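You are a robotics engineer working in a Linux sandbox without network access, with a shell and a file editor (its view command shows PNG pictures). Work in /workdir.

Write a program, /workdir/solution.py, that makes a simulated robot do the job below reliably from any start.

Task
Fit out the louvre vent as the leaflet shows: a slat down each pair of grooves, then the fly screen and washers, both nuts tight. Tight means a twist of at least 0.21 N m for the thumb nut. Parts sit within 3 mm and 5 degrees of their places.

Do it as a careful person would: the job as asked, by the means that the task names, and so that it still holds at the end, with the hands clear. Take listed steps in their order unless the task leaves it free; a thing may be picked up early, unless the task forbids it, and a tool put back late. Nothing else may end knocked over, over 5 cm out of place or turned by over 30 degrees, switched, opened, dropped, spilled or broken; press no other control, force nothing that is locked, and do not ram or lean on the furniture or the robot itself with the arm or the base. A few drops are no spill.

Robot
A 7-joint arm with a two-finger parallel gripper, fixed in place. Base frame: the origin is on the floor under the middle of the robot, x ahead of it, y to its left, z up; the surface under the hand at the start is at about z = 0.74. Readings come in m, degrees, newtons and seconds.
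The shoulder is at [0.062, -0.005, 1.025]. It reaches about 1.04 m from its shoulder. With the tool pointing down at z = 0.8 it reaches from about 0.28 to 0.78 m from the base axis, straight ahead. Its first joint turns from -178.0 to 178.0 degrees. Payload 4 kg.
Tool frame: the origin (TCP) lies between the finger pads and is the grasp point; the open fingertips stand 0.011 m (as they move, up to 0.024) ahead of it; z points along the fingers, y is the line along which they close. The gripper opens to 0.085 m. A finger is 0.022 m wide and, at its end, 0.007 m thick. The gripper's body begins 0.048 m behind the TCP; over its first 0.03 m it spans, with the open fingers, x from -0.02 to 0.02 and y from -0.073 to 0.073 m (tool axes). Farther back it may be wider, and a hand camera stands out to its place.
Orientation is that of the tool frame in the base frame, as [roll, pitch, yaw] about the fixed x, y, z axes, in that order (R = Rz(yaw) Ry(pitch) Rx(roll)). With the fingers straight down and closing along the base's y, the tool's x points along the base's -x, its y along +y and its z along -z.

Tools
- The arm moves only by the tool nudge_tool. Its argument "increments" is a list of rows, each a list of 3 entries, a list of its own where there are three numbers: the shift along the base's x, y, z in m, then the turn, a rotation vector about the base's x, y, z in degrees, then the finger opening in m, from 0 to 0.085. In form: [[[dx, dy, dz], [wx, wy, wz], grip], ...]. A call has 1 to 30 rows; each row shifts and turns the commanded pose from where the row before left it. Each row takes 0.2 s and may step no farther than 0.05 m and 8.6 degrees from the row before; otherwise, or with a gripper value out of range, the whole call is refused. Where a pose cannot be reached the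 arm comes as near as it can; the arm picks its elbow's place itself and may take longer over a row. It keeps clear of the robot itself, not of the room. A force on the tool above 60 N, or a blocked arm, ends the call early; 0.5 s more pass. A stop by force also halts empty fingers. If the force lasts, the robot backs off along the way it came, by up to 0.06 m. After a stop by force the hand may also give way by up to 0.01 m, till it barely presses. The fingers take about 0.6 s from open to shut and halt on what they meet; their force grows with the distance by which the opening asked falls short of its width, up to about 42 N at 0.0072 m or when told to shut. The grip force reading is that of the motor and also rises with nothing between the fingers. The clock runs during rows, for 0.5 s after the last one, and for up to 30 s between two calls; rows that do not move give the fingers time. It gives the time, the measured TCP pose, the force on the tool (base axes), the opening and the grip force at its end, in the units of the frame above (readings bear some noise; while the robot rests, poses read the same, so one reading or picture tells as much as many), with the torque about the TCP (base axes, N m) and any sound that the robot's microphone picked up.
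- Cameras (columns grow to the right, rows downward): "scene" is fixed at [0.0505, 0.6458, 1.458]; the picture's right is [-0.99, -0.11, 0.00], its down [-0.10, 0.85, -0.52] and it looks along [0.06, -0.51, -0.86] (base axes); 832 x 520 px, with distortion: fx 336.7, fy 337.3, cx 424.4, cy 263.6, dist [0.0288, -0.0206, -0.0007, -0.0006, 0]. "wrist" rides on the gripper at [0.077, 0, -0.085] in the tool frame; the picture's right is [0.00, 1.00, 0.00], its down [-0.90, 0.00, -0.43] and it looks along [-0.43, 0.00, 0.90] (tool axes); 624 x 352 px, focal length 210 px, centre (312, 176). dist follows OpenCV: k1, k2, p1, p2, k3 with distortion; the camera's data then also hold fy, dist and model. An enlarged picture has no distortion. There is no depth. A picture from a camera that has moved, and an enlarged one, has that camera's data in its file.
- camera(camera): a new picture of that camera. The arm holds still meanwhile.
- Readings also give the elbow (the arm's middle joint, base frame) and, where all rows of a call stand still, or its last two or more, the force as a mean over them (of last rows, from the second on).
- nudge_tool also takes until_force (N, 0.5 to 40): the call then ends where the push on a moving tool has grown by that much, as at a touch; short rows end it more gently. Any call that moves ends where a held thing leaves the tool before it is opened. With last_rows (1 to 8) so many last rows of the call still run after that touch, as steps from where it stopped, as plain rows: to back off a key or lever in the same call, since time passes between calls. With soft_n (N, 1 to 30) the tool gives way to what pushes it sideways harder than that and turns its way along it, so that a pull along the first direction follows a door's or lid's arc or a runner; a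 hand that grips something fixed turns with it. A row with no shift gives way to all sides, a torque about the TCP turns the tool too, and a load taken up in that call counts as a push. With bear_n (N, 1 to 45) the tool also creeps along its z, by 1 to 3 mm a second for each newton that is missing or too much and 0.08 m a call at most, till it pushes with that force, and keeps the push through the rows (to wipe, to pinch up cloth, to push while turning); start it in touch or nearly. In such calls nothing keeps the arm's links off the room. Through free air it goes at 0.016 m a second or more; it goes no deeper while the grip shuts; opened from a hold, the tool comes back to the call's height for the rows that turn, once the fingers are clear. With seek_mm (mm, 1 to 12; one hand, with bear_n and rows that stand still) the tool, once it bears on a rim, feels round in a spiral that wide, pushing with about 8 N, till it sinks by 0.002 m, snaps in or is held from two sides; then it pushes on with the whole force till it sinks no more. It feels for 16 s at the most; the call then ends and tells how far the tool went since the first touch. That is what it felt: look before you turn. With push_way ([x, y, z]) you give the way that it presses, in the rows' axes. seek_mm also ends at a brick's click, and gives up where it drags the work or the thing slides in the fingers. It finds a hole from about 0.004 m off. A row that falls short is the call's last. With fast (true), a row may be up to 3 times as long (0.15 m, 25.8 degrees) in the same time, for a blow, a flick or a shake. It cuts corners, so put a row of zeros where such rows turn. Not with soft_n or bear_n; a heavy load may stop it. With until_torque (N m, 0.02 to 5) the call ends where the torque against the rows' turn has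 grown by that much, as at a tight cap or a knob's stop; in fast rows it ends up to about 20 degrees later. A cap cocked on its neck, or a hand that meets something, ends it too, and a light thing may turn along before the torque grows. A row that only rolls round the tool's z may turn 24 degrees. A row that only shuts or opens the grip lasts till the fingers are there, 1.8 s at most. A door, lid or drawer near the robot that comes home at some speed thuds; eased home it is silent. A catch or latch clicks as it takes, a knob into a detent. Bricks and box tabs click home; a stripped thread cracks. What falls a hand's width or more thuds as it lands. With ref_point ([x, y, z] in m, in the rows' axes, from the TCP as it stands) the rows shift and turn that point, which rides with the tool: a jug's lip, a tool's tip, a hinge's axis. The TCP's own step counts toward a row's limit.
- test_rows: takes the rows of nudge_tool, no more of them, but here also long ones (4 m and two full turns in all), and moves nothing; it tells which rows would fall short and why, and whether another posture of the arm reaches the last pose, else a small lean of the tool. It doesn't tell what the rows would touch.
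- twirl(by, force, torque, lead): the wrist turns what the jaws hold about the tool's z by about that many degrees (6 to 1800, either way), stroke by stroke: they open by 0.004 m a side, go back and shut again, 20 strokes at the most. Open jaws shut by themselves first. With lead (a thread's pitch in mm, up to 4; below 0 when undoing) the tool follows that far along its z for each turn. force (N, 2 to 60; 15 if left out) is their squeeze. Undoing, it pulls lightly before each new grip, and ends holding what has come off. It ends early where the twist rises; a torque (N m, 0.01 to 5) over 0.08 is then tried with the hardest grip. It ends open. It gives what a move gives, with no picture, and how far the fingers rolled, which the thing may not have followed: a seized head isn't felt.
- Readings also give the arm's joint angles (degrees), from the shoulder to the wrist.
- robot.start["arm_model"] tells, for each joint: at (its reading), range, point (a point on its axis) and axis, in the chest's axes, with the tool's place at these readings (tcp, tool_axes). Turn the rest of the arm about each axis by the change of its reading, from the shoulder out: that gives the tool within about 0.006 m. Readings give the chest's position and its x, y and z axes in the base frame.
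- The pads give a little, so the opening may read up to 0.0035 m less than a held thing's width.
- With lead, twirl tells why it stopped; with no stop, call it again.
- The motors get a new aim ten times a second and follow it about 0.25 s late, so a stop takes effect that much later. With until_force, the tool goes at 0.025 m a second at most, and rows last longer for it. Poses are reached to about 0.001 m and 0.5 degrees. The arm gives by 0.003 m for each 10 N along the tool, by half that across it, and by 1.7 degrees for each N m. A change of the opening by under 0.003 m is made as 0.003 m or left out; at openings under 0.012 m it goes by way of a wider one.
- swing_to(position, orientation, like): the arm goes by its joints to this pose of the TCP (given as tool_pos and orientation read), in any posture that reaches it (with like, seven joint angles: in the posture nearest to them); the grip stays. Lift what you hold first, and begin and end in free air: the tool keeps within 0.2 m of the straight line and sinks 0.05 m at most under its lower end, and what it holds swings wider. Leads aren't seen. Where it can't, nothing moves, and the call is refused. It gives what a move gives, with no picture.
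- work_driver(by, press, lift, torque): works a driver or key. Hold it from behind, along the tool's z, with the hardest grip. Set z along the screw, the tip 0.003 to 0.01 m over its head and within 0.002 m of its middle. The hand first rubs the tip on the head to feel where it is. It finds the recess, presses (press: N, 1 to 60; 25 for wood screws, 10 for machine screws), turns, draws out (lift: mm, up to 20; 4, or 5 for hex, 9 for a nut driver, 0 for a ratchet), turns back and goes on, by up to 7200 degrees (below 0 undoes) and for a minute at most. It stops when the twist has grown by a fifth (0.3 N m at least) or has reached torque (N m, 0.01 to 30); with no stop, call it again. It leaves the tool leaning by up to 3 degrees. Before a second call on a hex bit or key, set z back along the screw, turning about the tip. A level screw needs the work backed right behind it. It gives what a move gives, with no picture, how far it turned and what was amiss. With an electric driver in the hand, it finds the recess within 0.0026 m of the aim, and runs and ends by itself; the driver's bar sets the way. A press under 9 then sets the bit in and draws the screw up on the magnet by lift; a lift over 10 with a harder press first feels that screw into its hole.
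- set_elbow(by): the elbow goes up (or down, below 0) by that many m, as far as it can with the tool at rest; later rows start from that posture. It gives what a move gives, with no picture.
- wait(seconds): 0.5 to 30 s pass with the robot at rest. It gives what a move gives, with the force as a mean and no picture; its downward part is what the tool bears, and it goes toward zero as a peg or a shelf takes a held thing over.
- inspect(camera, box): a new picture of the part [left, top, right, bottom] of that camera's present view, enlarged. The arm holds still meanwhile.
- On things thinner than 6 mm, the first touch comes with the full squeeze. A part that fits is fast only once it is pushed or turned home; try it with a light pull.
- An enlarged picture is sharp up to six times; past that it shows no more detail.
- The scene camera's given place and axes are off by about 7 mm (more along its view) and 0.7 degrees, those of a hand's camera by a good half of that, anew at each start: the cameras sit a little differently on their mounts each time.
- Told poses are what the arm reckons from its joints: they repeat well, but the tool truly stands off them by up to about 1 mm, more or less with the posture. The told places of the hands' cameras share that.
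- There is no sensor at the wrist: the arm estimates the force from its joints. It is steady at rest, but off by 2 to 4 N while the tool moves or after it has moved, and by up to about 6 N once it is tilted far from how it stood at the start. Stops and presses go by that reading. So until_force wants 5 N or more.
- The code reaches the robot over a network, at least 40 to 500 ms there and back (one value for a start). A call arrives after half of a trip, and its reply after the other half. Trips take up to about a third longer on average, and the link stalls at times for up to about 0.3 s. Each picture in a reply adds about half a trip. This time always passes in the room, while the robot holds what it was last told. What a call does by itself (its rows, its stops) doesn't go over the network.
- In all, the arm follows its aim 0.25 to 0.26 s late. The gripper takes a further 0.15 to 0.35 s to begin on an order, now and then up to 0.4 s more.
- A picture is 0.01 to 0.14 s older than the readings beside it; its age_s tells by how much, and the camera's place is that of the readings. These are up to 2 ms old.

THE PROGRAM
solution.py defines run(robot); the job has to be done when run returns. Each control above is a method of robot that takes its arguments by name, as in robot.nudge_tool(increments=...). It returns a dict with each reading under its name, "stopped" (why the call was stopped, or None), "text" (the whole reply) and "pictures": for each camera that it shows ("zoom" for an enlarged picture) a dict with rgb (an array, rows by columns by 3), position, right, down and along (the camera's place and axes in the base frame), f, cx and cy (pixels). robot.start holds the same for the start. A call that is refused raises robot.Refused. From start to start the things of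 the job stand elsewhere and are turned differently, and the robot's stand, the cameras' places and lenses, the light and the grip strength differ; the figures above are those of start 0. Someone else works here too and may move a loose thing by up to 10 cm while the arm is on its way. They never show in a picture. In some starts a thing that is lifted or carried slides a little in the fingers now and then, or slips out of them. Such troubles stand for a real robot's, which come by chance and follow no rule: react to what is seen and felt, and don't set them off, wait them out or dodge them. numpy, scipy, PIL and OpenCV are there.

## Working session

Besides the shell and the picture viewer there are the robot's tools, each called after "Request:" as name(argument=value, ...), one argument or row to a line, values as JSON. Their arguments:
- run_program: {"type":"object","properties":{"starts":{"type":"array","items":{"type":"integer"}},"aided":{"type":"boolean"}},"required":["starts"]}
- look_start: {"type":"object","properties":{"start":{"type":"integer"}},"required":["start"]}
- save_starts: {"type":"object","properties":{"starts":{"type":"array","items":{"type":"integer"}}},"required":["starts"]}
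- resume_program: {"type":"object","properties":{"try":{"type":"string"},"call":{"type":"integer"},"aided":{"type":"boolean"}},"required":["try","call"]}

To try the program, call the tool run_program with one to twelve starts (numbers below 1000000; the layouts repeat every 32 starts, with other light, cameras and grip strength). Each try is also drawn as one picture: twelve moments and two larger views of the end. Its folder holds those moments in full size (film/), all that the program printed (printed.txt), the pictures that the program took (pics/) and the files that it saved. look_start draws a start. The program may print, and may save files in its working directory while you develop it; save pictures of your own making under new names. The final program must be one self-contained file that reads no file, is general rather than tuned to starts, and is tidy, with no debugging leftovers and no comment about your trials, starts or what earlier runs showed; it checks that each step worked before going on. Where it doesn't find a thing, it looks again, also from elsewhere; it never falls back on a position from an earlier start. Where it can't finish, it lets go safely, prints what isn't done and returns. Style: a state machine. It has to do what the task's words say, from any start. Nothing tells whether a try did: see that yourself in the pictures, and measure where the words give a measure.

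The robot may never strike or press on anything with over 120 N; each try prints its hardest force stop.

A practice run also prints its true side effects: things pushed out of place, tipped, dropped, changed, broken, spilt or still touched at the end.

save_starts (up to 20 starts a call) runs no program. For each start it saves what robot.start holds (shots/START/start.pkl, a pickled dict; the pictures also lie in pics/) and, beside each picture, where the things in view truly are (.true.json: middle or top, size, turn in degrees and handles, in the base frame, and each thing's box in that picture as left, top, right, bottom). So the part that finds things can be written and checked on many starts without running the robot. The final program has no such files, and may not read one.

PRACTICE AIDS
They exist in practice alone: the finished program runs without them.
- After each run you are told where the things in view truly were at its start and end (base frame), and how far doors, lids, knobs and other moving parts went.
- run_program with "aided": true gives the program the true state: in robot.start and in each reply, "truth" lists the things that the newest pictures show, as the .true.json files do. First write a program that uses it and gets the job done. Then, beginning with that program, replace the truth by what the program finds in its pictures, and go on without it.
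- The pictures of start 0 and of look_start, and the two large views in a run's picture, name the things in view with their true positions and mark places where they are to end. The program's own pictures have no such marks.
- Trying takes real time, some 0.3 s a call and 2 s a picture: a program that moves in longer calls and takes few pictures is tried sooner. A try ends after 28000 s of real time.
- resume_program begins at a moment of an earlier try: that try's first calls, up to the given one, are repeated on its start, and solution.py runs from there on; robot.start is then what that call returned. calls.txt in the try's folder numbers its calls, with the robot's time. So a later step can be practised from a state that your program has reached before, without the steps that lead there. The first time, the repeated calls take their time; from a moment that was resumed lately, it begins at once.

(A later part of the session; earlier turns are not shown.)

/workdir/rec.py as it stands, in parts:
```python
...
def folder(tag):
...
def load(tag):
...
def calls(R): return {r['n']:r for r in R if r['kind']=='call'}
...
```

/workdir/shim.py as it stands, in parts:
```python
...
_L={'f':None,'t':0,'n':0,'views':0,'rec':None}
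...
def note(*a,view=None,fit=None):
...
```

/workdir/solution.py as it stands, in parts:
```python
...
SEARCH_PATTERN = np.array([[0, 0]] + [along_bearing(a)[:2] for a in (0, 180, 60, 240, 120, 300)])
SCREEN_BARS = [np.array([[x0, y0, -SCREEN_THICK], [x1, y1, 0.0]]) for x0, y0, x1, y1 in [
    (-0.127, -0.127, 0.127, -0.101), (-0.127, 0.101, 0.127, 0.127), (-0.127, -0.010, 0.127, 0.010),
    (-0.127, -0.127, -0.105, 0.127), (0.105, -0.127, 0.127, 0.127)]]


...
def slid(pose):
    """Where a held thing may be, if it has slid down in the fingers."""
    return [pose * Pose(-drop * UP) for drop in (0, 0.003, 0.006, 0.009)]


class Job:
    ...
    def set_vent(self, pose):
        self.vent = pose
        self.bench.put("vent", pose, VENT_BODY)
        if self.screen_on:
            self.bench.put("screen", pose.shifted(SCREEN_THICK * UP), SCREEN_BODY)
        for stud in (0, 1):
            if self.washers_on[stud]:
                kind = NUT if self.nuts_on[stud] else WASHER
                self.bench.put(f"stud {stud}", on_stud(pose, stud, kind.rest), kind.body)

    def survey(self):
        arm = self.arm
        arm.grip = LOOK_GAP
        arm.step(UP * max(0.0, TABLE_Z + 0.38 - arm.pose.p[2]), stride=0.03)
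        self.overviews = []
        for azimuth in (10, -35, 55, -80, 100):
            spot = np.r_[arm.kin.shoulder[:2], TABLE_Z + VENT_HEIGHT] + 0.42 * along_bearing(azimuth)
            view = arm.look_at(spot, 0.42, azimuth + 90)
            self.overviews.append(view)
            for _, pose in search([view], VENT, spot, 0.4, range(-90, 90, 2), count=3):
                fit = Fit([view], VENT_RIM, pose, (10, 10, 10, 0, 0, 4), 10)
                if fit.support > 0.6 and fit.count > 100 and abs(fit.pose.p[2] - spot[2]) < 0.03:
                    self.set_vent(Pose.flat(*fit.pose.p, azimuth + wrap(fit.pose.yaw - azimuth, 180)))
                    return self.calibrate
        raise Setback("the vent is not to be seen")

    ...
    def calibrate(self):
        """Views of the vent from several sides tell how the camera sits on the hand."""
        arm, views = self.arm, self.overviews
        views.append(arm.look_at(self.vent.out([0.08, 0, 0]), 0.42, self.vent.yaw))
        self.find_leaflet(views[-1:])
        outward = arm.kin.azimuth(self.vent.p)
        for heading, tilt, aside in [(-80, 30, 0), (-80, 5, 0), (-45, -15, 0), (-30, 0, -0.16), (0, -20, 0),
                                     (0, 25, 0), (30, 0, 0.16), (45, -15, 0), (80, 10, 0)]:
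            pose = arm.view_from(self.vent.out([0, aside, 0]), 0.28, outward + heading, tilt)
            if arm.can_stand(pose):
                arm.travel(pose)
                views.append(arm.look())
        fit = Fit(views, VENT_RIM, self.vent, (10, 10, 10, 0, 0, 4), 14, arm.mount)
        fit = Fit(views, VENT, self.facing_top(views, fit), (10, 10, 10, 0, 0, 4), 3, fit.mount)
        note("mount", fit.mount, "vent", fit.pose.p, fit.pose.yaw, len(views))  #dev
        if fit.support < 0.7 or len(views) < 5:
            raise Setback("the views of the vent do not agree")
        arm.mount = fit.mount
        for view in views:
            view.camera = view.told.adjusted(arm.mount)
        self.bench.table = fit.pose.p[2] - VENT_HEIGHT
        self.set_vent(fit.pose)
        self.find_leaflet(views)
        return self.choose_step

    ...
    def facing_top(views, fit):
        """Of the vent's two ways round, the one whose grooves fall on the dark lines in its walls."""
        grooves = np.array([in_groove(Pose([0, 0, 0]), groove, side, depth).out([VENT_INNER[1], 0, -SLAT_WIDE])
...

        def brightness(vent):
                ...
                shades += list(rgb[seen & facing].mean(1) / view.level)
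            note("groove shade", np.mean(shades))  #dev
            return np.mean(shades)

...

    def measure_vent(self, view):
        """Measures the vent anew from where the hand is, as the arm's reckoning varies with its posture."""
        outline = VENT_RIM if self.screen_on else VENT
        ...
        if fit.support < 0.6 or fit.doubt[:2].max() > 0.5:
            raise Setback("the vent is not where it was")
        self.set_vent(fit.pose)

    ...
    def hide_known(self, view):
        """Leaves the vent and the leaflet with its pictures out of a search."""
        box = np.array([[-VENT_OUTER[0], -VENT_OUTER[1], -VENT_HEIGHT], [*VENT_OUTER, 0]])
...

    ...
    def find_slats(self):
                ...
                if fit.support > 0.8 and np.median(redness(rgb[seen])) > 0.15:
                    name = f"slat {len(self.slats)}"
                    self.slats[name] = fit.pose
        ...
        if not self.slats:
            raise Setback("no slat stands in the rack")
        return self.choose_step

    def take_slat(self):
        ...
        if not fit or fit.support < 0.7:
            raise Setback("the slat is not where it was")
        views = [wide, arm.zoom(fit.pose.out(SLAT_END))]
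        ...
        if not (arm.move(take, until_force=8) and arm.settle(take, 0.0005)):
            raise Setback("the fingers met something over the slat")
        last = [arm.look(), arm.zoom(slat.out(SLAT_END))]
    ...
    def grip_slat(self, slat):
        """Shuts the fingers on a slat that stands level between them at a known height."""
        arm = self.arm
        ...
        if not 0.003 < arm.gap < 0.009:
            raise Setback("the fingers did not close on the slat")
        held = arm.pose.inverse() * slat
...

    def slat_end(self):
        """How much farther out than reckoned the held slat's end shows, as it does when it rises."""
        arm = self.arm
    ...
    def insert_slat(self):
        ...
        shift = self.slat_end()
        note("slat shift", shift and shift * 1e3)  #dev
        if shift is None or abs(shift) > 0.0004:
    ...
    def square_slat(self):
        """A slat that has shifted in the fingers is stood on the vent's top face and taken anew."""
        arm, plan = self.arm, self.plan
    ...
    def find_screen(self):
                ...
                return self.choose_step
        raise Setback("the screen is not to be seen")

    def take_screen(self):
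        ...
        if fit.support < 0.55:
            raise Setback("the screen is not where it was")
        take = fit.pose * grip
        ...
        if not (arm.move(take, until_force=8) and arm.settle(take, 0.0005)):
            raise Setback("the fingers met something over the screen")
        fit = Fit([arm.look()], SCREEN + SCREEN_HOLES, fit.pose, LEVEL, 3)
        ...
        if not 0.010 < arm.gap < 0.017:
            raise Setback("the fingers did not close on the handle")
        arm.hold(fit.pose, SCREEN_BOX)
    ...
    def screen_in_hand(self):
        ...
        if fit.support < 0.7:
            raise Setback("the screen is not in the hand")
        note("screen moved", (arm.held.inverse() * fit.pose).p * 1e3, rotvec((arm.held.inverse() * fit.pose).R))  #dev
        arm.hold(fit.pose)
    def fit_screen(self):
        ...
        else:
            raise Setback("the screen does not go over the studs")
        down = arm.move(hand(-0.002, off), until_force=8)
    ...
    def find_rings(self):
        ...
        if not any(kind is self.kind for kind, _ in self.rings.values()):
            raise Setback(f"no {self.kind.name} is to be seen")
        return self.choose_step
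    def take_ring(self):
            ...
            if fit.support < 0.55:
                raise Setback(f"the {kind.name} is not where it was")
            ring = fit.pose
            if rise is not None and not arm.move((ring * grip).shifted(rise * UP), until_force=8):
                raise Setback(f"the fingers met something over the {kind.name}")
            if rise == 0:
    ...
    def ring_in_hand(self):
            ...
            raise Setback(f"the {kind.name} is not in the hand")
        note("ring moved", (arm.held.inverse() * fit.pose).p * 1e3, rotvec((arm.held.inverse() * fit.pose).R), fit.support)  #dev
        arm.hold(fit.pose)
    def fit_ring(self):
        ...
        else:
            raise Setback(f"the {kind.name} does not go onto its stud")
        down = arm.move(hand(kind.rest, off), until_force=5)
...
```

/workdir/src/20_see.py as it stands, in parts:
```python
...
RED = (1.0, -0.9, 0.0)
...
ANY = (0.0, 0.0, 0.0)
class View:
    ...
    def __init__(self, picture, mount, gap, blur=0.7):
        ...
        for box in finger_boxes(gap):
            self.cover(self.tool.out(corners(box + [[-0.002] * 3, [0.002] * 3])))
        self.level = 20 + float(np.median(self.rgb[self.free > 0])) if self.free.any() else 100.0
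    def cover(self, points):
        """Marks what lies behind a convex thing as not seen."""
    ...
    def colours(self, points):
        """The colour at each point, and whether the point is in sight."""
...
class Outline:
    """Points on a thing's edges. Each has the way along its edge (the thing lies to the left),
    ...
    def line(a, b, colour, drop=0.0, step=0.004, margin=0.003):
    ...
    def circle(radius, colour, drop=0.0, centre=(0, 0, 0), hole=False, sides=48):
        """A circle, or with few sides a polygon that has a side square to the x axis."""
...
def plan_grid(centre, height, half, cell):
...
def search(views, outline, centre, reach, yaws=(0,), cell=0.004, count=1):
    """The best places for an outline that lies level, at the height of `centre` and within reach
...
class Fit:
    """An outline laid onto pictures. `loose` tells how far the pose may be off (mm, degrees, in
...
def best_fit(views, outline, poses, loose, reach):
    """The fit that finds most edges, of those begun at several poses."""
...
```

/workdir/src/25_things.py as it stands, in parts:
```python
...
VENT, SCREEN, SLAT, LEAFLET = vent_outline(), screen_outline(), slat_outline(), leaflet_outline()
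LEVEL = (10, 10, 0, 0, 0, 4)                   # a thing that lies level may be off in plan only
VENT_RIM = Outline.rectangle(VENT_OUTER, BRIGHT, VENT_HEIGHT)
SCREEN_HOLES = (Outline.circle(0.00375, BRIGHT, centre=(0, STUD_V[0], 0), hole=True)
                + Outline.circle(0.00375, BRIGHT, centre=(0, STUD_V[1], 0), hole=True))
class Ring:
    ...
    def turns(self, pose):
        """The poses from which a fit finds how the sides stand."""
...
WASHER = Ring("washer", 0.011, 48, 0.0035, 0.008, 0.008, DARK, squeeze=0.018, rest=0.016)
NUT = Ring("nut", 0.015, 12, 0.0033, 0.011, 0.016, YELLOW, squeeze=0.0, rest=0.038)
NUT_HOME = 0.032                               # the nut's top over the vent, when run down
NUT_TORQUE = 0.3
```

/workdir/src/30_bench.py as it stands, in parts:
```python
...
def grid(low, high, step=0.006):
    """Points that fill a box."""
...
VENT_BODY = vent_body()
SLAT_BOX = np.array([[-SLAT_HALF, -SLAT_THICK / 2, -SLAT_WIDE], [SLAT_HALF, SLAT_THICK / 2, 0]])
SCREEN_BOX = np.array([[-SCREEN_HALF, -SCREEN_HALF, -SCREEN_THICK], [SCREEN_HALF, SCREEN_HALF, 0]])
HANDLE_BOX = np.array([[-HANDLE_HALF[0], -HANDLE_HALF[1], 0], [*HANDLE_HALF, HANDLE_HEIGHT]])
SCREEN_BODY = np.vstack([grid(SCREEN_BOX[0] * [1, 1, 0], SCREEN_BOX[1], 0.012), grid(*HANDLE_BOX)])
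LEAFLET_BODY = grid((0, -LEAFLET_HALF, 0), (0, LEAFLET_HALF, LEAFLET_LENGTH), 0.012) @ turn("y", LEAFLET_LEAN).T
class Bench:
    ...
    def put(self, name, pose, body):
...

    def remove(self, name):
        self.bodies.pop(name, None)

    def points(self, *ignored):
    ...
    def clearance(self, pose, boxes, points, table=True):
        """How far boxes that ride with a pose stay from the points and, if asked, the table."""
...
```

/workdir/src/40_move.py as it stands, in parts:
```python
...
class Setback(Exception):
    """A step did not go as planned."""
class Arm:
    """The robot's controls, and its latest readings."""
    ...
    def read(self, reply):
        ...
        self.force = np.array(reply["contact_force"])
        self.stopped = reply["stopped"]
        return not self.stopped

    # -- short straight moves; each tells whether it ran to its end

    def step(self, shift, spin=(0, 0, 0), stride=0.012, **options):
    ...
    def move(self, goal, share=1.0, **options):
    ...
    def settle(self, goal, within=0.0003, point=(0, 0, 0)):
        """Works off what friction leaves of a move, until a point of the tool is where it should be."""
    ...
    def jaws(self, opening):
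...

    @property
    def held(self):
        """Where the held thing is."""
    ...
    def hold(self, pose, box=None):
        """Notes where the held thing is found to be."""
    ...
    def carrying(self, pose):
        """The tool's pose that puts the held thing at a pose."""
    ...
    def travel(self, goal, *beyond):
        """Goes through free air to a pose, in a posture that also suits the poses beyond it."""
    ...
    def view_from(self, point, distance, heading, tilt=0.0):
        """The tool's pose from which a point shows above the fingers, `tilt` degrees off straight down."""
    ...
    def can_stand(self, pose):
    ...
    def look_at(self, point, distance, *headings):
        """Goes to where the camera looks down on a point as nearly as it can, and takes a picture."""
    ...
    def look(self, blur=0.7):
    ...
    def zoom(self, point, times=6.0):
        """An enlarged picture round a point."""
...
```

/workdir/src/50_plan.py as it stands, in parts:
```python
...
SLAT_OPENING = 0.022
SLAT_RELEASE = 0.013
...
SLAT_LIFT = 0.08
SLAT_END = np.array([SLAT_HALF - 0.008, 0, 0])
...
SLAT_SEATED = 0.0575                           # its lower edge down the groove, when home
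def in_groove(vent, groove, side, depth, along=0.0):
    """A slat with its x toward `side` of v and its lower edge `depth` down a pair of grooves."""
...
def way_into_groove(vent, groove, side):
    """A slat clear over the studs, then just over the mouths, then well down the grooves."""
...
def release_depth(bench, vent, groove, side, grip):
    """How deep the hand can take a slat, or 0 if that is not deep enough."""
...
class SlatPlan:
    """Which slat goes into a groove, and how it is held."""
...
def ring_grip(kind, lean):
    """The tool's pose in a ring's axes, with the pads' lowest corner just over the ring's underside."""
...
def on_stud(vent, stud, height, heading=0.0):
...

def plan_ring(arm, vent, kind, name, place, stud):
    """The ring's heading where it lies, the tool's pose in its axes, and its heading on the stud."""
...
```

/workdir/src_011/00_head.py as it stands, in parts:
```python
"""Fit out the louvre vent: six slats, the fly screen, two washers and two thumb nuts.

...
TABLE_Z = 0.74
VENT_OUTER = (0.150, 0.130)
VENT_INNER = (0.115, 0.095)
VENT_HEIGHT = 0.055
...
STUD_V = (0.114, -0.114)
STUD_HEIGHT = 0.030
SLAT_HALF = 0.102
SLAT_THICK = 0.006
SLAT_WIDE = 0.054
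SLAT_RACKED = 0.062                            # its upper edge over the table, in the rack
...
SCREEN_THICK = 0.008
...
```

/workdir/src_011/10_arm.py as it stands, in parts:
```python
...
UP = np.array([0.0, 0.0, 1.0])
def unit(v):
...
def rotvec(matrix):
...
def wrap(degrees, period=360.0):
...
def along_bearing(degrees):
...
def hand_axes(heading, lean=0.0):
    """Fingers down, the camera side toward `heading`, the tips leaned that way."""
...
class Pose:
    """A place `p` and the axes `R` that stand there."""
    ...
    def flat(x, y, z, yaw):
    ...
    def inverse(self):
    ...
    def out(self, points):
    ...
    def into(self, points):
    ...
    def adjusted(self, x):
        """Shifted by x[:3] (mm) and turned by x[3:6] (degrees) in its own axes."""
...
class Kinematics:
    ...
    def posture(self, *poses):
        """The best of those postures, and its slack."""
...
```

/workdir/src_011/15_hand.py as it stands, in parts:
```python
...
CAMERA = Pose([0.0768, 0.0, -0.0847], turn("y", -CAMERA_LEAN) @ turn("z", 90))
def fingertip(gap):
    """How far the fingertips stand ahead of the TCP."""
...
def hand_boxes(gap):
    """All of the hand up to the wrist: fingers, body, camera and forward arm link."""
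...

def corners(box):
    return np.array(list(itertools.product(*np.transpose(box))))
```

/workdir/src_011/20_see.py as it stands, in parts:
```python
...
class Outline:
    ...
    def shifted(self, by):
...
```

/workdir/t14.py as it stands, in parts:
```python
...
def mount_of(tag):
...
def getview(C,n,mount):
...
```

```bash
cd /workdir && cat > src/60_job.py <<'EOF'
# ---------------------------------------------------------------- the job

LOOK_GAP = 0.02
SAFE_HEIGHT = 0.10                             # over the table; nothing of the kit stands taller
SEARCH_PATTERN = np.array([[0, 0]] + [along_bearing(a)[:2] for a in (0, 180, 60, 240, 120, 300)])
TRIES = 8                                      # setbacks in a row before the job is given up


def redness(rgb):
    return np.log(rgb + 8) @ [1.0, -2.0, 1.0]


def slid(pose):
    """Where a held thing may be, if it has slid down in the fingers."""
    return [pose.shifted(-drop * UP) for drop in (0, 0.003, 0.006, 0.009)]


class Job:
    """The state machine. Each state is a method that returns the next state, or raises a Setback."""

    def __init__(self, robot):
        self.arm = Arm(robot)
        self.bench = self.arm.bench
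        self.calibrated = False
        self.vent = self.leaflet = self.screen = None
        self.slats = {}                        # those that stand in the rack: name -> pose
        self.rings = {}                        # washers and nuts that lie about: name -> (kind, pose)
        self.grooves_filled = [False] * len(GROOVE_U)
        self.screen_on = False
        self.washers_on, self.nuts_on, self.nuts_tight = [False] * 2, [False] * 2, [False] * 2
        self.fitting = None                    # the state that fits the thing in the hand
        self.taken_at = None                   # the tool's pose where that thing was picked up
        self.setbacks = 0

    def undone(self):
        steps = {f"slat {i + 1}": done for i, done in enumerate(self.grooves_filled)}
        steps["fly screen"] = self.screen_on
        for i, side in enumerate(("left", "right")):
            steps.update({f"{side} washer": self.washers_on[i], f"{side} nut": self.nuts_on[i],
                          f"tightening the {side} nut": self.nuts_tight[i]})
        return [step for step, done in steps.items() if not done]

    def choose_step(self):
        if self.arm.load:
            return self.fitting
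        if not all(self.grooves_filled):
            return self.take_slat if self.slats else self.find_slats
        if not self.screen_on:
            return self.take_screen if self.screen else self.find_screen
        if not all(self.washers_on + self.nuts_on) and self.nuts_on == self.nuts_tight:
            self.kind = NUT if all(self.washers_on) else WASHER
            return self.take_ring if any(kind is self.kind for kind, _ in self.rings.values()) else self.find_rings
        return self.finish if all(self.nuts_tight) else self.tighten_nut

    def step_done(self):
        self.setbacks = 0
        self.set_vent(self.vent)
        return self.choose_step

    def picked_up(self, fitting, lift):
        self.fitting, self.taken_at = fitting, self.arm.pose
        if not self.arm.step(lift, stride=0.015, until_force=20):
            raise Setback("the part did not come up")
        return fitting

    # -- setbacks and the end

    def after_setback(self, trouble):
        print("setback:", trouble)
        note("SETBACK", str(trouble))  #dev
        self.setbacks += 1
        return self.recover if self.setbacks <= TRIES else self.give_up

    def back_off(self):
        arm = self.arm
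        if not arm.load and arm.grip < arm.gap - 0.001:
            arm.jaws(min(arm.gap + 0.01, 0.085))
        arm.step(0.03 * (arm.held.R[:, 2] if arm.load else UP))
        arm.step(UP * max(0.0, self.bench.table + SAFE_HEIGHT + 0.06 - arm.pose.p[2]), stride=0.02)

    def recover(self):
        """Backs off, and forgets where things were: they may have been moved or dropped."""
        self.back_off()
        self.slats, self.screen, self.rings = {}, None, {}
        return self.find_vent if self.calibrated else self.survey

    def give_up(self):
        """Sets down what is held where it was picked up."""
        arm = self.arm
        try:
            self.back_off()
            if arm.load:
                arm.travel(self.taken_at.shifted(SAFE_HEIGHT * UP), self.taken_at)
                arm.move(self.taken_at, until_force=8)
                arm.release(arm.gap + 0.008)
                self.back_off()
        except (Setback, arm.robot.Refused) as trouble:
            print("setback:", trouble)
        print("not done:", ", ".join(self.undone()))

    def finish(self):
        self.back_off()
        self.arm.look_at(self.vent.p, 0.3, self.vent.yaw)  #dev
        print("done: six slats, the fly screen and both washers are in place, and both nuts are tight")

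    # -- finding the vent

    def set_vent(self, pose):
        self.vent = pose
        self.bench.put("vent", pose, VENT_BODY)
        if self.screen_on:
            self.bench.put("screen", pose.shifted(SCREEN_THICK * UP), SCREEN_BODY)
        for stud in (0, 1):
            if self.washers_on[stud]:
                kind = NUT if self.nuts_on[stud] else WASHER
                self.bench.put(f"stud {stud}", on_stud(pose, stud, kind.rest), kind.body)

    def spot_vent(self, view, near, reach, yaws):
        """The vent's pose, one way round or the other, if its rim shows near a place."""
        for _, pose in search([view], VENT_RIM if self.screen_on else VENT, near, reach, yaws, count=3):
            fit = Fit([view], VENT_RIM, pose, (10, 10, 0.5 if self.calibrated else 10, 0, 0, 4), 10)
            if fit.support > 0.6 and fit.count > 100 and abs(fit.pose.p[2] - near[2]) < 0.03:
                return fit.pose
        return None

    def survey(self):
        arm = self.arm
        arm.grip = LOOK_GAP
        arm.step(UP * max(0.0, TABLE_Z + 0.38 - arm.pose.p[2]), stride=0.03)
        for azimuth in (10, -35, 55, -80, 100):
            spot = np.r_[arm.kin.shoulder[:2], TABLE_Z + VENT_HEIGHT] + 0.42 * along_bearing(azimuth)
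            self.overviews = [arm.look_at(spot, 0.42, azimuth + 90)]
            vent = self.spot_vent(self.overviews[0], spot, 0.4, range(-90, 90, 2))
            if vent:
                self.set_vent(Pose.flat(*vent.p, azimuth + wrap(vent.yaw - azimuth, 180)))
                return self.calibrate
        raise Setback("the vent is not to be seen")

    def find_vent(self):
        arm = self.arm
        for distance, turned in ((0.36, 0), (0.42, 60), (0.42, -60)):
            arm.look_at(self.vent.p, distance, self.vent.yaw + turned)
            view = self.look_past_load()
            vent = self.spot_vent(view, self.vent.p, 0.16, self.vent.yaw + np.arange(-50, 51, 2))
            if vent:
                self.set_vent(vent)
                self.find_leaflet([view])
                return self.choose_step if arm.load or self.screen_on else self.check_slats
        raise Setback("the vent is not to be seen")

    def find_leaflet(self, views):
        behind = self.vent.out([0.25, 0, -VENT_HEIGHT])
        found = search(views, LEAFLET, behind, 0.2, self.vent.yaw + np.arange(-30, 31, 2), count=3)
        fit = found and best_fit(views, LEAFLET, [pose for _, pose in found], LEVEL, 8)
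        if fit and fit.support > (0.7 if self.calibrated else 0.4):
            self.leaflet = fit.pose
            self.bench.put("leaflet", fit.pose, LEAFLET_BODY)

    def calibrate(self):
        """Views of the vent from several sides tell how the camera sits on the hand."""
        arm, views = self.arm, self.overviews
        views.append(arm.look_at(self.vent.out([0.08, 0, 0]), 0.42, self.vent.yaw))
        self.find_leaflet(views[-1:])
        outward = arm.kin.azimuth(self.vent.p)
        for heading, tilt, aside in [(-80, 30, 0), (-80, 5, 0), (-45, -15, 0), (-30, 0, -0.16), (0, -20, 0),
                                     (0, 25, 0), (30, 0, 0.16), (45, -15, 0), (80, 10, 0)]:
            pose = arm.view_from(self.vent.out([0, aside, 0]), 0.28, outward + heading, tilt)
            if arm.can_stand(pose):
                arm.travel(pose)
                views.append(arm.look())
        fit = Fit(views, VENT_RIM, self.vent, (10, 10, 10, 0, 0, 4), 14, arm.mount)
        fit = Fit(views, VENT, self.facing_top(views, fit), (10, 10, 10, 0, 0, 4), 3, fit.mount)
        note("mount", fit.mount, "vent", fit.pose.p, fit.pose.yaw, len(views))  #dev
        if fit.support < 0.8 or len(views) < 5:
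            raise Setback("the views of the vent do not agree")
        arm.mount = fit.mount
        for view in views:
            view.camera = view.told.adjusted(arm.mount)
        self.bench.table = fit.pose.p[2] - VENT_HEIGHT
        self.set_vent(fit.pose)
        self.find_leaflet(views)
        self.calibrated = True
        return self.step_done

    @staticmethod
    def facing_top(views, fit):
        """Of the vent's two ways round, the one whose grooves fall on the dark lines in its walls."""
        grooves = np.array([in_groove(Pose([0, 0, 0]), groove, side, depth).out([VENT_INNER[1], 0, -SLAT_WIDE])
                            for groove in range(len(GROOVE_U)) for side in (1, -1) for depth in (0.02, 0.03, 0.04)])

        def brightness(vent):
            shades = []
            for view in views:
                view.camera = view.told.adjusted(fit.mount)
                rgb, seen = view.colours(vent.out(grooves))
                facing = (vent.into(view.camera.p)[1] - grooves[:, 1]) * -np.sign(grooves[:, 1]) > 0.08
                shades += list(rgb[seen & facing].mean(1) / view.level)
            note("groove shade", np.mean(shades))  #dev
            return np.mean(shades)

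        return min((fit.pose * Pose.flat(0, 0, 0, yaw) for yaw in (0, 180)), key=brightness)

    def look_past_load(self):
        arm = self.arm
        through_mesh = arm.load and arm.load[1] is SCREEN_BOX
        view = arm.look(blur=1.6 if through_mesh else 0.7)
        for box in SCREEN_BARS if through_mesh else [arm.load[1]] if arm.load else []:
            view.cover(arm.held.out(corners(box, 0.002)))
        return view

    def measure_vent(self, view=None):
        """Measures the vent anew from where the hand is, as the arm's reckoning varies with its posture."""
        view = view or self.look_past_load()
        if self.screen_on:
            view.cover(self.vent.shifted(SCREEN_THICK * UP).out(corners(SCREEN_BOX * [0.97, 0.97, 1])))
        fit = Fit([view], VENT_RIM if self.screen_on else VENT, self.vent, (3, 3, 0.5, 0, 0, 1), 4)
        if fit.support < 0.6 or fit.doubt[:2].max() > 0.5:
            raise Setback("the vent is not where it was")
        self.set_vent(fit.pose)

    def hide_known(self, view):
        """Leaves the vent and the leaflet with its pictures out of a search."""
        view.cover(self.vent.out(corners([[-VENT_OUTER[0], -VENT_OUTER[1], -VENT_HEIGHT], [*VENT_OUTER, 0]])))
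        if self.leaflet:
            points = self.bench.bodies["leaflet"]
            view.cover(points[view.depth(points) > 0.02])
        return view

    # -- slats

    def find_slats(self):
        arm, height = self.arm, self.bench.table + SLAT_RACKED
        plane = plan_grid(self.vent.p, height - 0.015, 0.6, 0.005)
        red = np.zeros(plane.shape[:2], np.float32)
        for view in self.overviews:
            rgb, seen = self.hide_known(view).colours(plane)
            red += seen * (redness(rgb) > 0.3)
        near = cv2.GaussianBlur(red, (0, 0), 16)
        middle = plane.reshape(-1, 3)[near.argmax()] + 0.015 * UP
        view = self.hide_known(arm.look_at(middle, 0.34, self.vent.yaw - 90))
        self.bench.remove("slat")
        for _, pose in search([view], SLAT, middle, 0.25, np.arange(-90, 90, 1.5), 0.002, count=40):
            if all(abs(slat.into(pose.p)[1]) > 0.02 for slat in self.slats.values()):
                fit = Fit([view], SLAT, pose, LEVEL, 2)
                rgb, seen = view.colours(fit.pose.out(grid((-0.09, 0, 0), (0.09, 0, 0))))
                if fit.support > 0.8 and seen.any() and np.median(redness(rgb[seen])) > 0.15:
                    name = f"slat {len(self.slats)}"
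                    self.slats[name] = fit.pose
                    self.bench.put(name, fit.pose, grid(*SLAT_BOX))
        note("slats", len(self.slats), [s.p for s in self.slats.values()])  #dev
        if not self.slats:
            raise Setback("no slat stands in the rack")
        return self.choose_step

    def take_slat(self):
        arm = self.arm
        plan = self.plan = SlatPlan(arm, self.vent, self.grooves_filled.index(False), self.slats)
        note("plan", plan.groove, plan.name, plan.side, plan.depth, plan.dev)  #dev
        over = (plan.slat * plan.take).shifted(0.05 * UP)
        ahead = SLAT_HALF - plan.take.out(CAMERA.p)[0] - 0.17 * max(0.0, plan.grip.R[0, 2] - 0.55)
        places = [over.shifted(share * ahead * plan.slat.R[:, 0]) for share in (1, 0.6, 0.3, 0)]
        arm.travel(next(pose for pose in places if pose is places[-1] or arm.kin.posture(pose, over)[1] > 6), over)
        arm.jaws(SLAT_OPENING)
        wide = arm.look()
        found = search([wide], SLAT, plan.slat.p, 0.02, plan.slat.yaw + np.arange(-3, 3.1, 0.5), 0.0015)
        fit = found and Fit([wide], SLAT, found[0][1], LEVEL, 2.5)
        if not fit or fit.support < 0.7:
            raise Setback("the slat is not where it was")
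        views = [wide, arm.zoom(fit.pose.out(SLAT_END))]
        fit = Fit(views, SLAT, fit.pose, LEVEL, 2)
        if fit.support < 0.7 or fit.doubt[0] > 0.2:
            raise Setback("the slat is not where it was")
        slat, take = fit.pose, fit.pose * plan.take
        arm.move(take.shifted(0.03 * UP), stride=0.02)
        if not (arm.move(take, until_force=8) and arm.settle(take, 0.0005)):
            raise Setback("the fingers met something over the slat")
        last = [arm.look(), arm.zoom(slat.out(SLAT_END))]
        if Fit(last, SLAT, slat, (1, 1, 0, 0, 0, 0.5), 2).support < 0.7:
            raise Setback("the slat is not where it was")
        self.grip_slat(Fit(views + last, SLAT, slat, (2, 2, 0.7, 0, 0, 1), 1.5).pose)
        self.bench.remove(plan.name)
        del self.slats[plan.name]
        self.along, self.regrips = 0.0, 0
        return self.picked_up(self.insert_slat, SLAT_LIFT * arm.held.R[:, 2])

    def grip_slat(self, slat):
        """Shuts the fingers on a slat that stands level between them at a known height."""
        arm = self.arm
        arm.jaws(0.0)
        if not 0.003 < arm.gap < 0.009:
            raise Setback("the fingers did not close on the slat")
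        held = arm.pose.inverse() * slat
        along = unit(held.R[:, 0] * [1, 0, 1])
        arm.load = (Pose(held.p * [1, 0, 1], np.c_[along, [0, -1, 0], np.cross(along, [0, -1, 0])]), SLAT_BOX)
        arm.hold(arm.held * Pose([self.slat_end() or 0.0, 0, 0]))

    def slat_end(self):
        """How much farther out than reckoned the held slat's end shows, as it does when it rises."""
        arm = self.arm
        view = arm.zoom(arm.held.out(SLAT_END))
        fits = (Fit([view], SLAT, arm.held * Pose([x, 0, 0]), (5, 1, 0, 0, 0, 0), 4) for x in (0, -0.006, 0.006))
        return next((arm.held.into(fit.pose.p)[0] for fit in fits if fit.doubt[0] < 0.1 and fit.support > 0.6), None)

    def insert_slat(self):
        arm, plan = self.arm, self.plan

        def hand(depth):
            return arm.carrying(in_groove(self.vent, plan.groove, plan.side, depth, self.along))

        arm.travel(*map(arm.carrying, way_into_groove(self.vent, plan.groove, plan.side)))
        self.measure_vent()
        shift = self.slat_end()
        note("slat shift", shift and shift * 1e3)  #dev
        if shift is None or abs(shift) > SLAT_STIRRED:
            return self.square_slat
        arm.move(hand(-0.012), until_force=10)
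        self.measure_vent()
        arm.move(hand(-0.005), until_force=10)
        arm.settle(hand(-0.005), point=arm.load[0].out([0, 0, -SLAT_WIDE]))
        deepest = release_depth(self.bench, self.vent, plan.groove, plan.side, arm.load[0].inverse())
        for depth, stirred in ((0.008, SLAT_STIRRED), (max(deepest, 0.02), 2 * SLAT_STIRRED)):
            arm.move(hand(depth), until_force=12)
            reached = -in_groove(self.vent, plan.groove, plan.side, 0).into(arm.held.p)[2]
            rise = self.slat_end()
            note("enter", self.along * 1e3, depth, "at", reached * 1e3, "rise", rise and rise * 1e3, arm.force)  #dev
            if rise is None or abs(rise) > stirred or reached < 0.6 * depth:
                if rise and abs(rise) > stirred:       # the end that lands on the vent's face tips up
                    self.along = np.clip(self.along - 0.0007 * np.sign(rise), -0.002, 0.002)
                arm.move(hand(-0.025))
                arm.step(0.025 * UP)
                return self.square_slat
        away = hand(-0.012)
        arm.release(SLAT_RELEASE)
        arm.move(away)
        arm.step(0.03 * UP)
        return self.check_slats

    def square_slat(self):
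        """A slat that has shifted in the fingers is stood on the vent's top face and taken anew."""
        arm, plan = self.arm, self.plan

        def hand(height):
            return self.vent * Pose.flat(u, 0, SLAT_WIDE + height, 90 * plan.side) * plan.grip

        self.regrips += 1
        if self.regrips % 5 == 0:
            raise Setback("the slat does not enter its grooves")
        u = SLAT_STAND * np.sign(GROOVE_U[plan.groove] + 0.05)
        arm.travel(hand(0.045), hand(0))
        self.measure_vent()
        arm.move(hand(0.015), until_force=15)
        arm.move(hand(0), stride=0.003, until_force=15)
        arm.release(SLAT_RELEASE)
        if not (arm.move(hand(0), until_force=10) and arm.settle(hand(0), 0.0005)):
            raise Setback("the fingers met something over the slat")
        self.grip_slat(hand(0) * plan.grip.inverse())
        arm.step(0.04 * UP)
        return self.insert_slat

    def check_slats(self):
        """Sees how high a slat stands in each pair of grooves."""
        arm = self.arm
        self.measure_vent(arm.look_at(self.vent.p, 0.3, self.vent.yaw + 90 * np.sign(wrap(arm.pose.yaw - self.vent.yaw))))
        view = arm.zoom(self.vent.p, 1.8)
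        heights = [self.slat_height(view, groove) for groove in range(len(GROOVE_U))]
        note("heights", [h and h * 1e3 for h in heights])  #dev
        filled = [height is not None and height < 0.0025 for height in heights]
        gained, self.grooves_filled = sum(filled) > sum(self.grooves_filled), filled
        self.proud = [(groove, height) for groove, height in enumerate(heights) if height and not filled[groove]]
        return self.press_slat if self.proud else self.step_done if gained else self.choose_step

    def slat_height(self, view, groove):
        """How far the higher end of the slat in a pair of grooves is from home, or None without a slat."""
        home = in_groove(self.vent, groove, 1, SLAT_SEATED)
        for rise in np.arange(0, 0.036, 0.005):
            fit = Fit([view], SLAT_BROW, home * Pose(rise * UP), (0, 0.2, 4, 0, 2, 0), 2)
            rgb, seen = view.colours(fit.pose.out(grid((-0.09, 0, 0), (0.09, 0, 0))))
            if fit.support > 0.8 and fit.count > 20 and np.percentile(redness(rgb[seen]), 10) > 0.12:
                return home.into(fit.pose.out([SLAT_END, -SLAT_END]))[:, 2].max()
        return None

    def press_slat(self):
        """Pushes a slat that has stuck on down its grooves, with the shut fingers."""
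        arm, (groove, height) = self.arm, self.proud[0]
        home = in_groove(self.vent, groove, 1, SLAT_SEATED)
        axes = hand_axes(self.vent.yaw + 90 * np.sign(wrap(arm.pose.yaw - self.vent.yaw)))
        above, down = (Pose(home.out(rise * UP) + fingertip(0) * UP, axes) for rise in (height + 0.015, 0))
        arm.jaws(0.0)
        arm.travel(above.shifted(0.03 * UP), down)
        arm.move(above, until_force=10)
        arm.move(down, stride=0.004, until_force=12)
        arm.step(0.05 * UP)
        raise Setback("a slat had to be pressed home")

    # -- the screen

    def find_screen(self):
        arm = self.arm
        middle = self.vent.out([0, 0, SCREEN_THICK - VENT_HEIGHT])
        view = self.hide_known(arm.look_at(self.vent.out([0, -0.2, 0]), 0.45))
        for _, pose in search([view], SCREEN, middle, 0.65, range(-90, 90, 2), count=2):
            fit = Fit([view], SCREEN, pose, LEVEL, 6)
            if fit.support > 0.55:
                self.screen = fit.pose
                self.bench.put("screen", fit.pose, SCREEN_BODY)
                return self.choose_step
        raise Setback("the screen is not to be seen")

    def take_screen(self):
        arm = self.arm
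        ways = []
        for flip, lean in itertools.product((0, 180), (0, 10, 20)):
            screen = self.screen * Pose.flat(0, 0, 0, flip)
            axes = hand_axes(0, lean)
            grip = Pose([0, 0, 0.002 + 0.011 * abs(axes[2, 0]) - fingertip(0) * axes[2, 2]], axes)
            slack = arm.kin.posture((screen * grip).shifted(0.11 * UP), screen * grip)[1]
            ways.append((min(slack, 25) - 0.5 * lean - 0.02 * abs(wrap(screen.yaw - self.vent.yaw)), screen, grip))
        _, screen, grip = max(ways, key=lambda way: way[0])
        arm.travel((screen * grip).shifted(0.09 * UP), screen * grip)
        arm.jaws(0.04)
        fit = Fit([arm.look()], SCREEN + SCREEN_HOLES, screen, LEVEL, 6)
        if fit.support < 0.55:
            raise Setback("the screen is not where it was")
        take = fit.pose * grip
        arm.move(take.shifted(0.03 * UP))
        if not (arm.move(take, until_force=8) and arm.settle(take, 0.0005)):
            raise Setback("the fingers met something over the screen")
        fit = Fit([arm.look()], SCREEN + SCREEN_HOLES, fit.pose, LEVEL, 3)
        if fit.support < 0.55:
            raise Setback("the screen is not where it was")
        arm.jaws(0.0)
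        if not 0.010 < arm.gap < 0.017:
            raise Setback("the fingers did not close on the handle")
        arm.hold(fit.pose, SCREEN_BOX)
        self.bench.remove("screen")
        self.screen = None
        return self.picked_up(self.fit_screen, 0.11 * UP)

    def screen_in_hand(self):
        arm, outline = self.arm, SCREEN + SCREEN_HOLES
        wide = arm.look()
        fit = best_fit([wide], outline, slid(arm.held), (2, 0.7, 3, 0.5, 3, 0.5), 4)
        views = [wide] + [arm.zoom(fit.pose.out([0, v, 0])) for v in STUD_V]
        fit = Fit(views, outline, fit.pose, (2, 1, 2, 1, 2, 1), 1.5)
        if fit.support < 0.7:
            raise Setback("the screen is not in the hand")
        note("screen moved", (arm.held.inverse() * fit.pose).p * 1e3, rotvec((arm.held.inverse() * fit.pose).R))  #dev
        arm.hold(fit.pose)

    def fit_screen(self):
        arm = self.arm

        def hand(height, off=(0, 0)):
            return arm.carrying(self.vent * Pose([*off, height + SCREEN_THICK]))

        arm.travel(hand(STUD_HEIGHT + 0.04), hand(0))
        for off in SEARCH_PATTERN * 0.002:
            self.screen_in_hand()
            self.measure_vent()
            arm.move(hand(STUD_HEIGHT + 0.005, off), until_force=10)
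            arm.settle(hand(STUD_HEIGHT + 0.005, off))
            arm.move(hand(STUD_HEIGHT - 0.01, off), stride=0.004, until_force=7)
            note("enter", off, (self.vent.inverse() * arm.held).p * 1e3, arm.force)  #dev
            if self.vent.into(arm.held.p)[2] - SCREEN_THICK < STUD_HEIGHT - 0.007:
                break
            arm.move(hand(STUD_HEIGHT + 0.03, off))
        else:
            raise Setback("the screen does not go over the studs")
        arm.move(hand(-0.001, off), until_force=8)
        note("down", (self.vent.inverse() * arm.held).p * 1e3, arm.force)  #dev
        arm.release(0.03)
        arm.step(0.08 * UP)
        return self.check_screen

    def check_screen(self):
        place = self.vent.shifted(SCREEN_THICK * UP)
        fit = Fit([self.arm.look()], SCREEN, place, (2, 2, 4, 2, 2, 1), 4)
        edges = corners(SCREEN_BOX)
        if fit.support < 0.6 or abs(fit.pose.out(edges) - place.out(edges)).max() > 0.003:
            raise Setback("the screen does not lie flat on the vent")
        self.screen_on = True
        return self.step_done

    # -- washers and nuts

    def find_rings(self):
        arm = self.arm
        missing = self.washers_on.count(False) + self.nuts_on.count(False)
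        self.rings = {}
        self.bench.remove("ring")
        for u, v in [(0.17, -0.08), (0.15, -0.33), (-0.02, -0.3), (0.17, 0.15), (0.3, -0.35), (0, 0.3), (-0.1, -0.5)]:
            if len(self.rings) >= missing:
                break
            spot = self.vent.out([u, v, -VENT_HEIGHT])
            wide = self.hide_known(arm.look_at(spot, 0.36))
            for kind in (NUT, WASHER):
                for score, pose in search([wide], kind.disc, spot + kind.height * UP, 0.25, cell=0.002, count=4):
                    if score < 0.5 or any(np.linalg.norm(pose.p - ring.p) < 0.02 for _, ring in self.rings.values()):
                        continue
                    fit = best_fit([arm.zoom(pose.p)], kind.outline, kind.turns(pose), (5, 5, 0, 0, 0, kind.pitch // 10 * 3), 6)
                    note("ring", kind.name, score, fit.support, fit.pose.p)  #dev
                    if fit.support > 0.65 and fit.count > 40:
                        name = f"ring {len(self.rings)}"
                        self.rings[name] = (kind, fit.pose)
                        self.bench.put(name, fit.pose, kind.body)
        if not any(kind is self.kind for kind, _ in self.rings.values()):
            raise Setback(f"no {self.kind.name} is to be seen")
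        return self.choose_step

    def take_ring(self):
        arm, kind = self.arm, self.kind
        self.stud = (self.nuts_on if kind is NUT else self.washers_on).index(False)
        name, ring = next((name, ring) for name, (other, ring) in self.rings.items() if other is kind)
        ring, grip, self.heading = plan_ring(arm, self.vent, kind, name, ring, self.stud)
        note("plan", kind.name, ring.yaw, grip.p, self.heading)  #dev
        arm.travel((ring * grip).shifted(0.09 * UP), ring * grip)
        arm.jaws(kind.opening)
        for rise, reach in ((0.02, 6), (0, 3), (None, 3)):
            fit = Fit([arm.zoom(ring.p, 5)], kind.outline, ring, (4, 4, 0.5, 0, 0, kind.pitch // 10), reach)
            if fit.support < 0.6:
                raise Setback(f"the {kind.name} is not where it was")
            ring = fit.pose
            if rise is not None and not arm.move((ring * grip).shifted(rise * UP), until_force=8):
                raise Setback(f"the fingers met something over the {kind.name}")
            if rise == 0:
                arm.settle(ring * grip, 0.0005)
        arm.jaws(kind.squeeze)
        note("gripped", arm.gap)  #dev
        if abs(arm.gap - 2 * kind.radius) > 0.0035:
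            raise Setback(f"the fingers did not close on the {kind.name}")
        arm.hold(ring, kind.box)
        self.bench.remove(name)
        del self.rings[name]
        self.ring_in_hand()
        return self.picked_up(self.fit_ring, 0.09 * UP)

    def ring_in_hand(self):
        arm, kind = self.arm, self.kind
        fit = best_fit([arm.zoom(arm.held.p, 5)], kind.outline, slid(arm.held), (1, 1, 2, 0, 4, kind.pitch // 10), 2)
        if fit.support < 0.6:
            raise Setback(f"the {kind.name} does not show in the hand")
        note("ring moved", (arm.held.inverse() * fit.pose).p * 1e3, rotvec((arm.held.inverse() * fit.pose).R), fit.support)  #dev
        arm.hold(fit.pose)

    def measure_stud(self, stud):
        self.measure_vent()
        tip = on_stud(self.vent, stud, STUD_HEIGHT)
        fit = Fit([self.arm.zoom(tip.p)], STUD_TIP, tip, (1.5, 1.5, 0, 0, 0, 0), 1.2)
        if fit.support > 0.7 and fit.count > 30:
            self.set_vent(self.vent.shifted(fit.pose.p - tip.p))

    def fit_ring(self):
        arm, kind, stud = self.arm, self.kind, self.stud
        tip = STUD_HEIGHT + kind.height

        def hand(height, off=(0, 0)):
            return arm.carrying(on_stud(self.vent, stud, height, self.heading) * Pose([*off, 0]))

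        arm.travel(hand(tip + 0.035), hand(kind.rest))
        for off in SEARCH_PATTERN * 0.0012:
            self.ring_in_hand()
            self.measure_stud(stud)
            arm.move(hand(tip + 0.003, off), until_force=10)
            arm.settle(hand(tip + 0.003, off), point=arm.load[0].p)
            arm.move(hand(tip - 0.007, off), stride=0.003, until_force=6)
            note("enter", off, (on_stud(self.vent, stud, tip, self.heading).inverse() * arm.held).p * 1e3, arm.force)  #dev
            if self.vent.into(arm.held.p)[2] < tip - 0.005:
                break
            arm.move(hand(tip + 0.035, off))
        else:
            raise Setback(f"the {kind.name} does not go onto its stud")
        arm.move(hand(kind.rest, off), until_force=6)
        note("down", (on_stud(self.vent, stud, kind.rest, self.heading).inverse() * arm.held).p * 1e3, arm.force)  #dev
        self.placed = arm.held
        arm.release(kind.opening)
        arm.step(0.04 * UP)
        return self.check_ring

    def ring_height(self, kind, stud, expected):
        """How high over the vent the top of a ring is that sits on a stud, or None if it does not."""
        place = on_stud(self.vent, stud, expected, self.arm.pose.yaw)
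        starts = [pose.shifted(rise * UP) for pose in kind.turns(place) for rise in (0, 0.004, -0.004)]
        fit = best_fit([self.arm.zoom(place.p)], kind.outline, starts, (0.7, 0.7, 4, 0, 2, kind.pitch // 10 * 3), 3)
        note("ring height", kind.name, place.into(fit.pose.p) * 1e3, fit.support)  #dev
        on_axis = fit.support > 0.6 and np.linalg.norm(place.into(fit.pose.p)[:2]) < 0.003
        return self.vent.into(fit.pose.p)[2] if on_axis else None

    def check_ring(self):
        kind = self.kind
        height = self.ring_height(kind, self.stud, kind.rest)
        if height is None:
            raise Setback(f"the {kind.name} is not on its stud")
        (self.nuts_on if kind is NUT else self.washers_on)[self.stud] = True
        self.nut_height = height
        return self.step_done

    def tighten_nut(self):
        arm = self.arm
        stud = next(i for i in (0, 1) if self.nuts_on[i] and not self.nuts_tight[i])

        def hand(height):
            return on_stud(self.vent, stud, height, self.vent.yaw - 90 * np.sign(STUD_V[stud])) * ring_grip(NUT, 0)

        arm.travel(hand(NUT.rest + 0.045), hand(NUT_HOME))
        arm.jaws(NUT.opening)
        if not (arm.move(hand(self.nut_height), until_force=8) and arm.settle(hand(self.nut_height))):
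            raise Setback("the fingers met something over the nut")
        for _ in range(5):
            arm.read(arm.robot.twirl(by=1800, lead=1.0, torque=NUT_TORQUE))
            note("twirl", hand(NUT_HOME).into(arm.pose.p) * 1e3)  #dev
            if arm.stopped:
                break
        tight = "torque asked" in (arm.stopped or "")
        arm.jaws(NUT.opening)
        arm.step(0.04 * UP)
        self.nut_height = self.ring_height(NUT, stud, NUT_HOME + 0.001)
        self.nuts_on[stud] = self.nut_height is not None
        if not (self.nuts_on[stud] and tight and self.nut_height < NUT_HOME + 0.002):
            raise Setback("the nut is not yet down and tight")
        self.nuts_tight[stud] = True
        return self.step_done


def run(robot):
    job = Job(robot)
    state = job.survey
    while state:
        note("STATE", state.__name__)  #dev
        try:
            state = state()
        except (Setback, robot.Refused) as trouble:
            state = job.after_setback(trouble)
            state = dev_hook(job, state, trouble)  #dev
EOF
python - <<'EOF'
import re
p='/workdir/src/50_plan.py'; t=open(p).read()
t=re.sub(r"SLAT_STANDS = .*\n","SLAT_STAND = 0.1325                            # u where the vent's top face is broad enough to stand a slat on\nSLAT_STIRRED = 0.0004                          # a held slat whose end shows this far off has moved\n",t)
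a=t.index("def plan_ring(")
t=t[:a]+'''def plan_ring(arm, vent, kind, name, ring, stud):
    """The ring's pose with a side toward each pad, the tool's pose in its axes, and its heading on the stud."""
    kin, bench = arm.kin, arm.bench
    hand, points = hand_boxes(kind.opening), bench.points(name)
    for lean in (0, 8, -8, 16, 24, -16, 32):
        grip, takes, puts = ring_grip(kind, lean), [], []
        for turned in np.arange(0, 360, max(kind.pitch, 15)):
            pose = ring * Pose.flat(0, 0, 0, turned)
            way = [(pose * grip).shifted(rise * UP) for rise in (0.09, 0.04, 0.02, 0)]
            slack = kin.posture(*way)[1]
            room = min(bench.clearance(tool, hand, points, table=False) for tool in way) if slack > 6 else 0
            if room > 0.005:
                takes.append((min(slack, 25) + 1500 * min(room, 0.025) - 0.03 * abs(wrap(pose.yaw - kin.azimuth(ring.p))), pose))
        for heading in vent.yaw + np.array([-90, 90]) * np.sign(STUD_V[stud]):
            if kin.posture(*(on_stud(vent, stud, h, heading) * grip for h in (0.09, kind.rest)))[1] > 8:
                puts.append(heading)
        if takes and puts:
            return max(takes, key=lambda take: take[0])[1], grip, puts[0]
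    raise Setback(f"the hand has no room round the {kind.name}")
'''
open(p,'w').write(t)

p='/workdir/src/15_hand.py'; t=open(p).read()
t=t.replace('''def corners(box):
    return np.array(list(itertools.product(*np.transpose(box))))''','''def corners(box, margin=0.0):
    return np.array(list(itertools.product(*np.transpose(box) + [-margin, margin])))''')
open(p,'w').write(t)
p='/workdir/src/20_see.py'; t=open(p).read()
t=t.replace("corners(box + [[-0.002] * 3, [0.002] * 3])","corners(box, 0.002)")
open(p,'w').write(t)
p='/workdir/src/25_things.py'; t=open(p).read()
t=t.replace("LEVEL = (","""SLAT_BROW = Outline.line((0.09, SLAT_THICK / 2), (-0.09, SLAT_THICK / 2), RED)     # shows against the dark when seated
STUD_TIP = Outline.circle(0.002, ANY)
LEVEL = (""")
open(p,'w').write(t)
p='/workdir/src/30_bench.py'; t=open(p).read()
t=t.replace("HANDLE_BOX = ","""SCREEN_BARS = [np.array([[x0, y0, -SCREEN_THICK], [x1, y1, 0.0]]) for x0, y0, x1, y1 in [
    (-0.125, -0.125, 0.125, -0.103), (-0.125, 0.103, 0.125, 0.125), (-0.125, -0.008, 0.125, 0.008),
    (-0.125, -0.125, -0.107, 0.125), (0.107, -0.125, 0.125, 0.125)]]
HANDLE_BOX = """)
t=t.replace('''    def remove(self, name):
        self.bodies.pop(name, None)
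''','''    def remove(self, prefix):
        self.bodies = {name: body for name, body in self.bodies.items() if not name.startswith(prefix)}
''')
open(p,'w').write(t)
p='/workdir/src/40_move.py'; t=open(p).read()
t=t.replace('''        self.stopped = reply["stopped"]
''','''        self.stopped = reply["stopped"]
        if self.load and (self.gap < self.grip + 0.0005 or "left the tool" in (self.stopped or "")):
            self.load = None
            raise Setback("the part slipped out of the fingers")
''')
t=t.replace('''    @property
    def held(self):''','''    def release(self, opening):
        self.load = None
        self.jaws(opening)

    @property
    def held(self):''')
open(p,'w').write(t)
EOF
cat >> shim.py <<'EOF'
def dev_hook(job,state,trouble):
    if 'slipped' in str(trouble) and _L.get('stop_on_drop',True):
        arm=job.arm; p=arm.pose.p.copy(); job.back_off(); p[2]=0.77
        arm.look_at(p,0.34); arm.look_at(p,0.3,arm.kin.azimuth(p)+70); arm.robot.camera(camera='scene')
        return None
    return state
EOF
python build.py dev && cat > t18.py <<'EOF'
from t14 import *
for tag in ['012_start3','012_start6','012_start2','012_start10','012_start1','012_start0']:
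    R=load(tag); C=calls(R); m=mount_of(tag)
    for n in [int(l.split()[0]) for l in open(folder(tag)+'/log.txt') if ' groove 0 ' in l]:
        r=[r for r in R if r['kind']=='fit' and 'measure_vent' in r['text'] and r['n']==n-1][0]
        class J: vent=Pose(*r['pose'])
        v=getview(C,n,m); print(tag,n,[ (lambda h: h if h is None else round(h*1e3,1))(Job.slat_height(J,v,g)) for g in range(6)])
EOF
python t18.py | sed 's/np.float64//g'
```

```text
1537 lines
012_start3 78 [(0.2), (36.3), None, None, None, None]
012_start3 161 [(0.3), (-0.5), (39.9), None, None, None]
012_start3 207 [(0.3), (-0.3), (-0.3), None, None, None]
012_start3 255 [(0.2), (-0.5), (-0.4), (-0.2), None, None]
012_start3 297 [(0.2), (-0.3), (-0.3), (-0.1), (0.3), None]
012_start3 348 [(0.1), (-0.4), (-0.4), (-0.2), (0.1), (0.4)]
012_start6 85 [(-0.1), (36.3), None, None, None, None]
012_start6 133 [(-0.2), (-0.3), None, None, None, None]
012_start6 179 [(-0.1), (-0.3), (-0.2), None, None, None]
012_start6 228 [(-0.1), (-0.3), (-0.2), (-0.0), None, None]
012_start6 270 [(-0.1), (-0.1), (0.2), (0.5), (0.8), None]
012_start6 317 [(-0.1), (-0.2), (-0.1), (0.0), (0.4), (0.8)]
012_start2 77 [(-0.3), (36.7), None, None, None, None]
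012_start2 128 [(-0.3), (-0.4), (40.9), None, None, None]
012_start2 176 [(-0.3), (-0.3), (-0.2), None, None, None]
012_start2 223 [(-0.4), (-0.5), (-0.3), (-0.2), None, None]
012_start2 268 [(-0.2), (-0.3), (-0.2), (0.1), (0.3), None]
012_start2 311 [(-0.4), (-0.5), (-0.4), (-0.1), (-0.0), (0.3)]
012_start10 83 [(-0.4), (36.5), None, None, None, None]
012_start10 134 [(-0.3), (-0.3), (40.9), None, None, None]
012_start10 180 [(-0.3), (-0.3), (-0.1), None, None, None]
012_start10 227 [(-0.3), (-0.3), (-0.1), (0.2), None, None]
012_start10 275 [(-0.3), (-0.3), (-0.1), (0.2), (0.3), None]
012_start10 322 [(-0.4), (-0.3), (-0.2), (0.1), (0.3), (0.6)]
012_start1 89 [(-0.2), None, None, None, None, None]
012_start1 140 [(-0.2), (-0.2), None, None, None, None]
012_start1 185 [(-0.2), (-0.1), (0.0), None, None, None]
012_start1 233 [(-0.2), (-0.2), (0.0), (0.4), None, None]
012_start1 279 [(-0.2), (-0.1), (0.0), (0.2), (0.7), None]
012_start1 326 [(-0.2), (-0.2), (0.0), (0.3), (0.5), (1.3)]
012_start0 83 [(-0.3), (35.8), None, None, None, None]
012_start0 133 [(-0.2), (-0.3), (40.2), None, None, None]
012_start0 252 [(-0.3), (-0.4), (-0.3), None, None, None]
```

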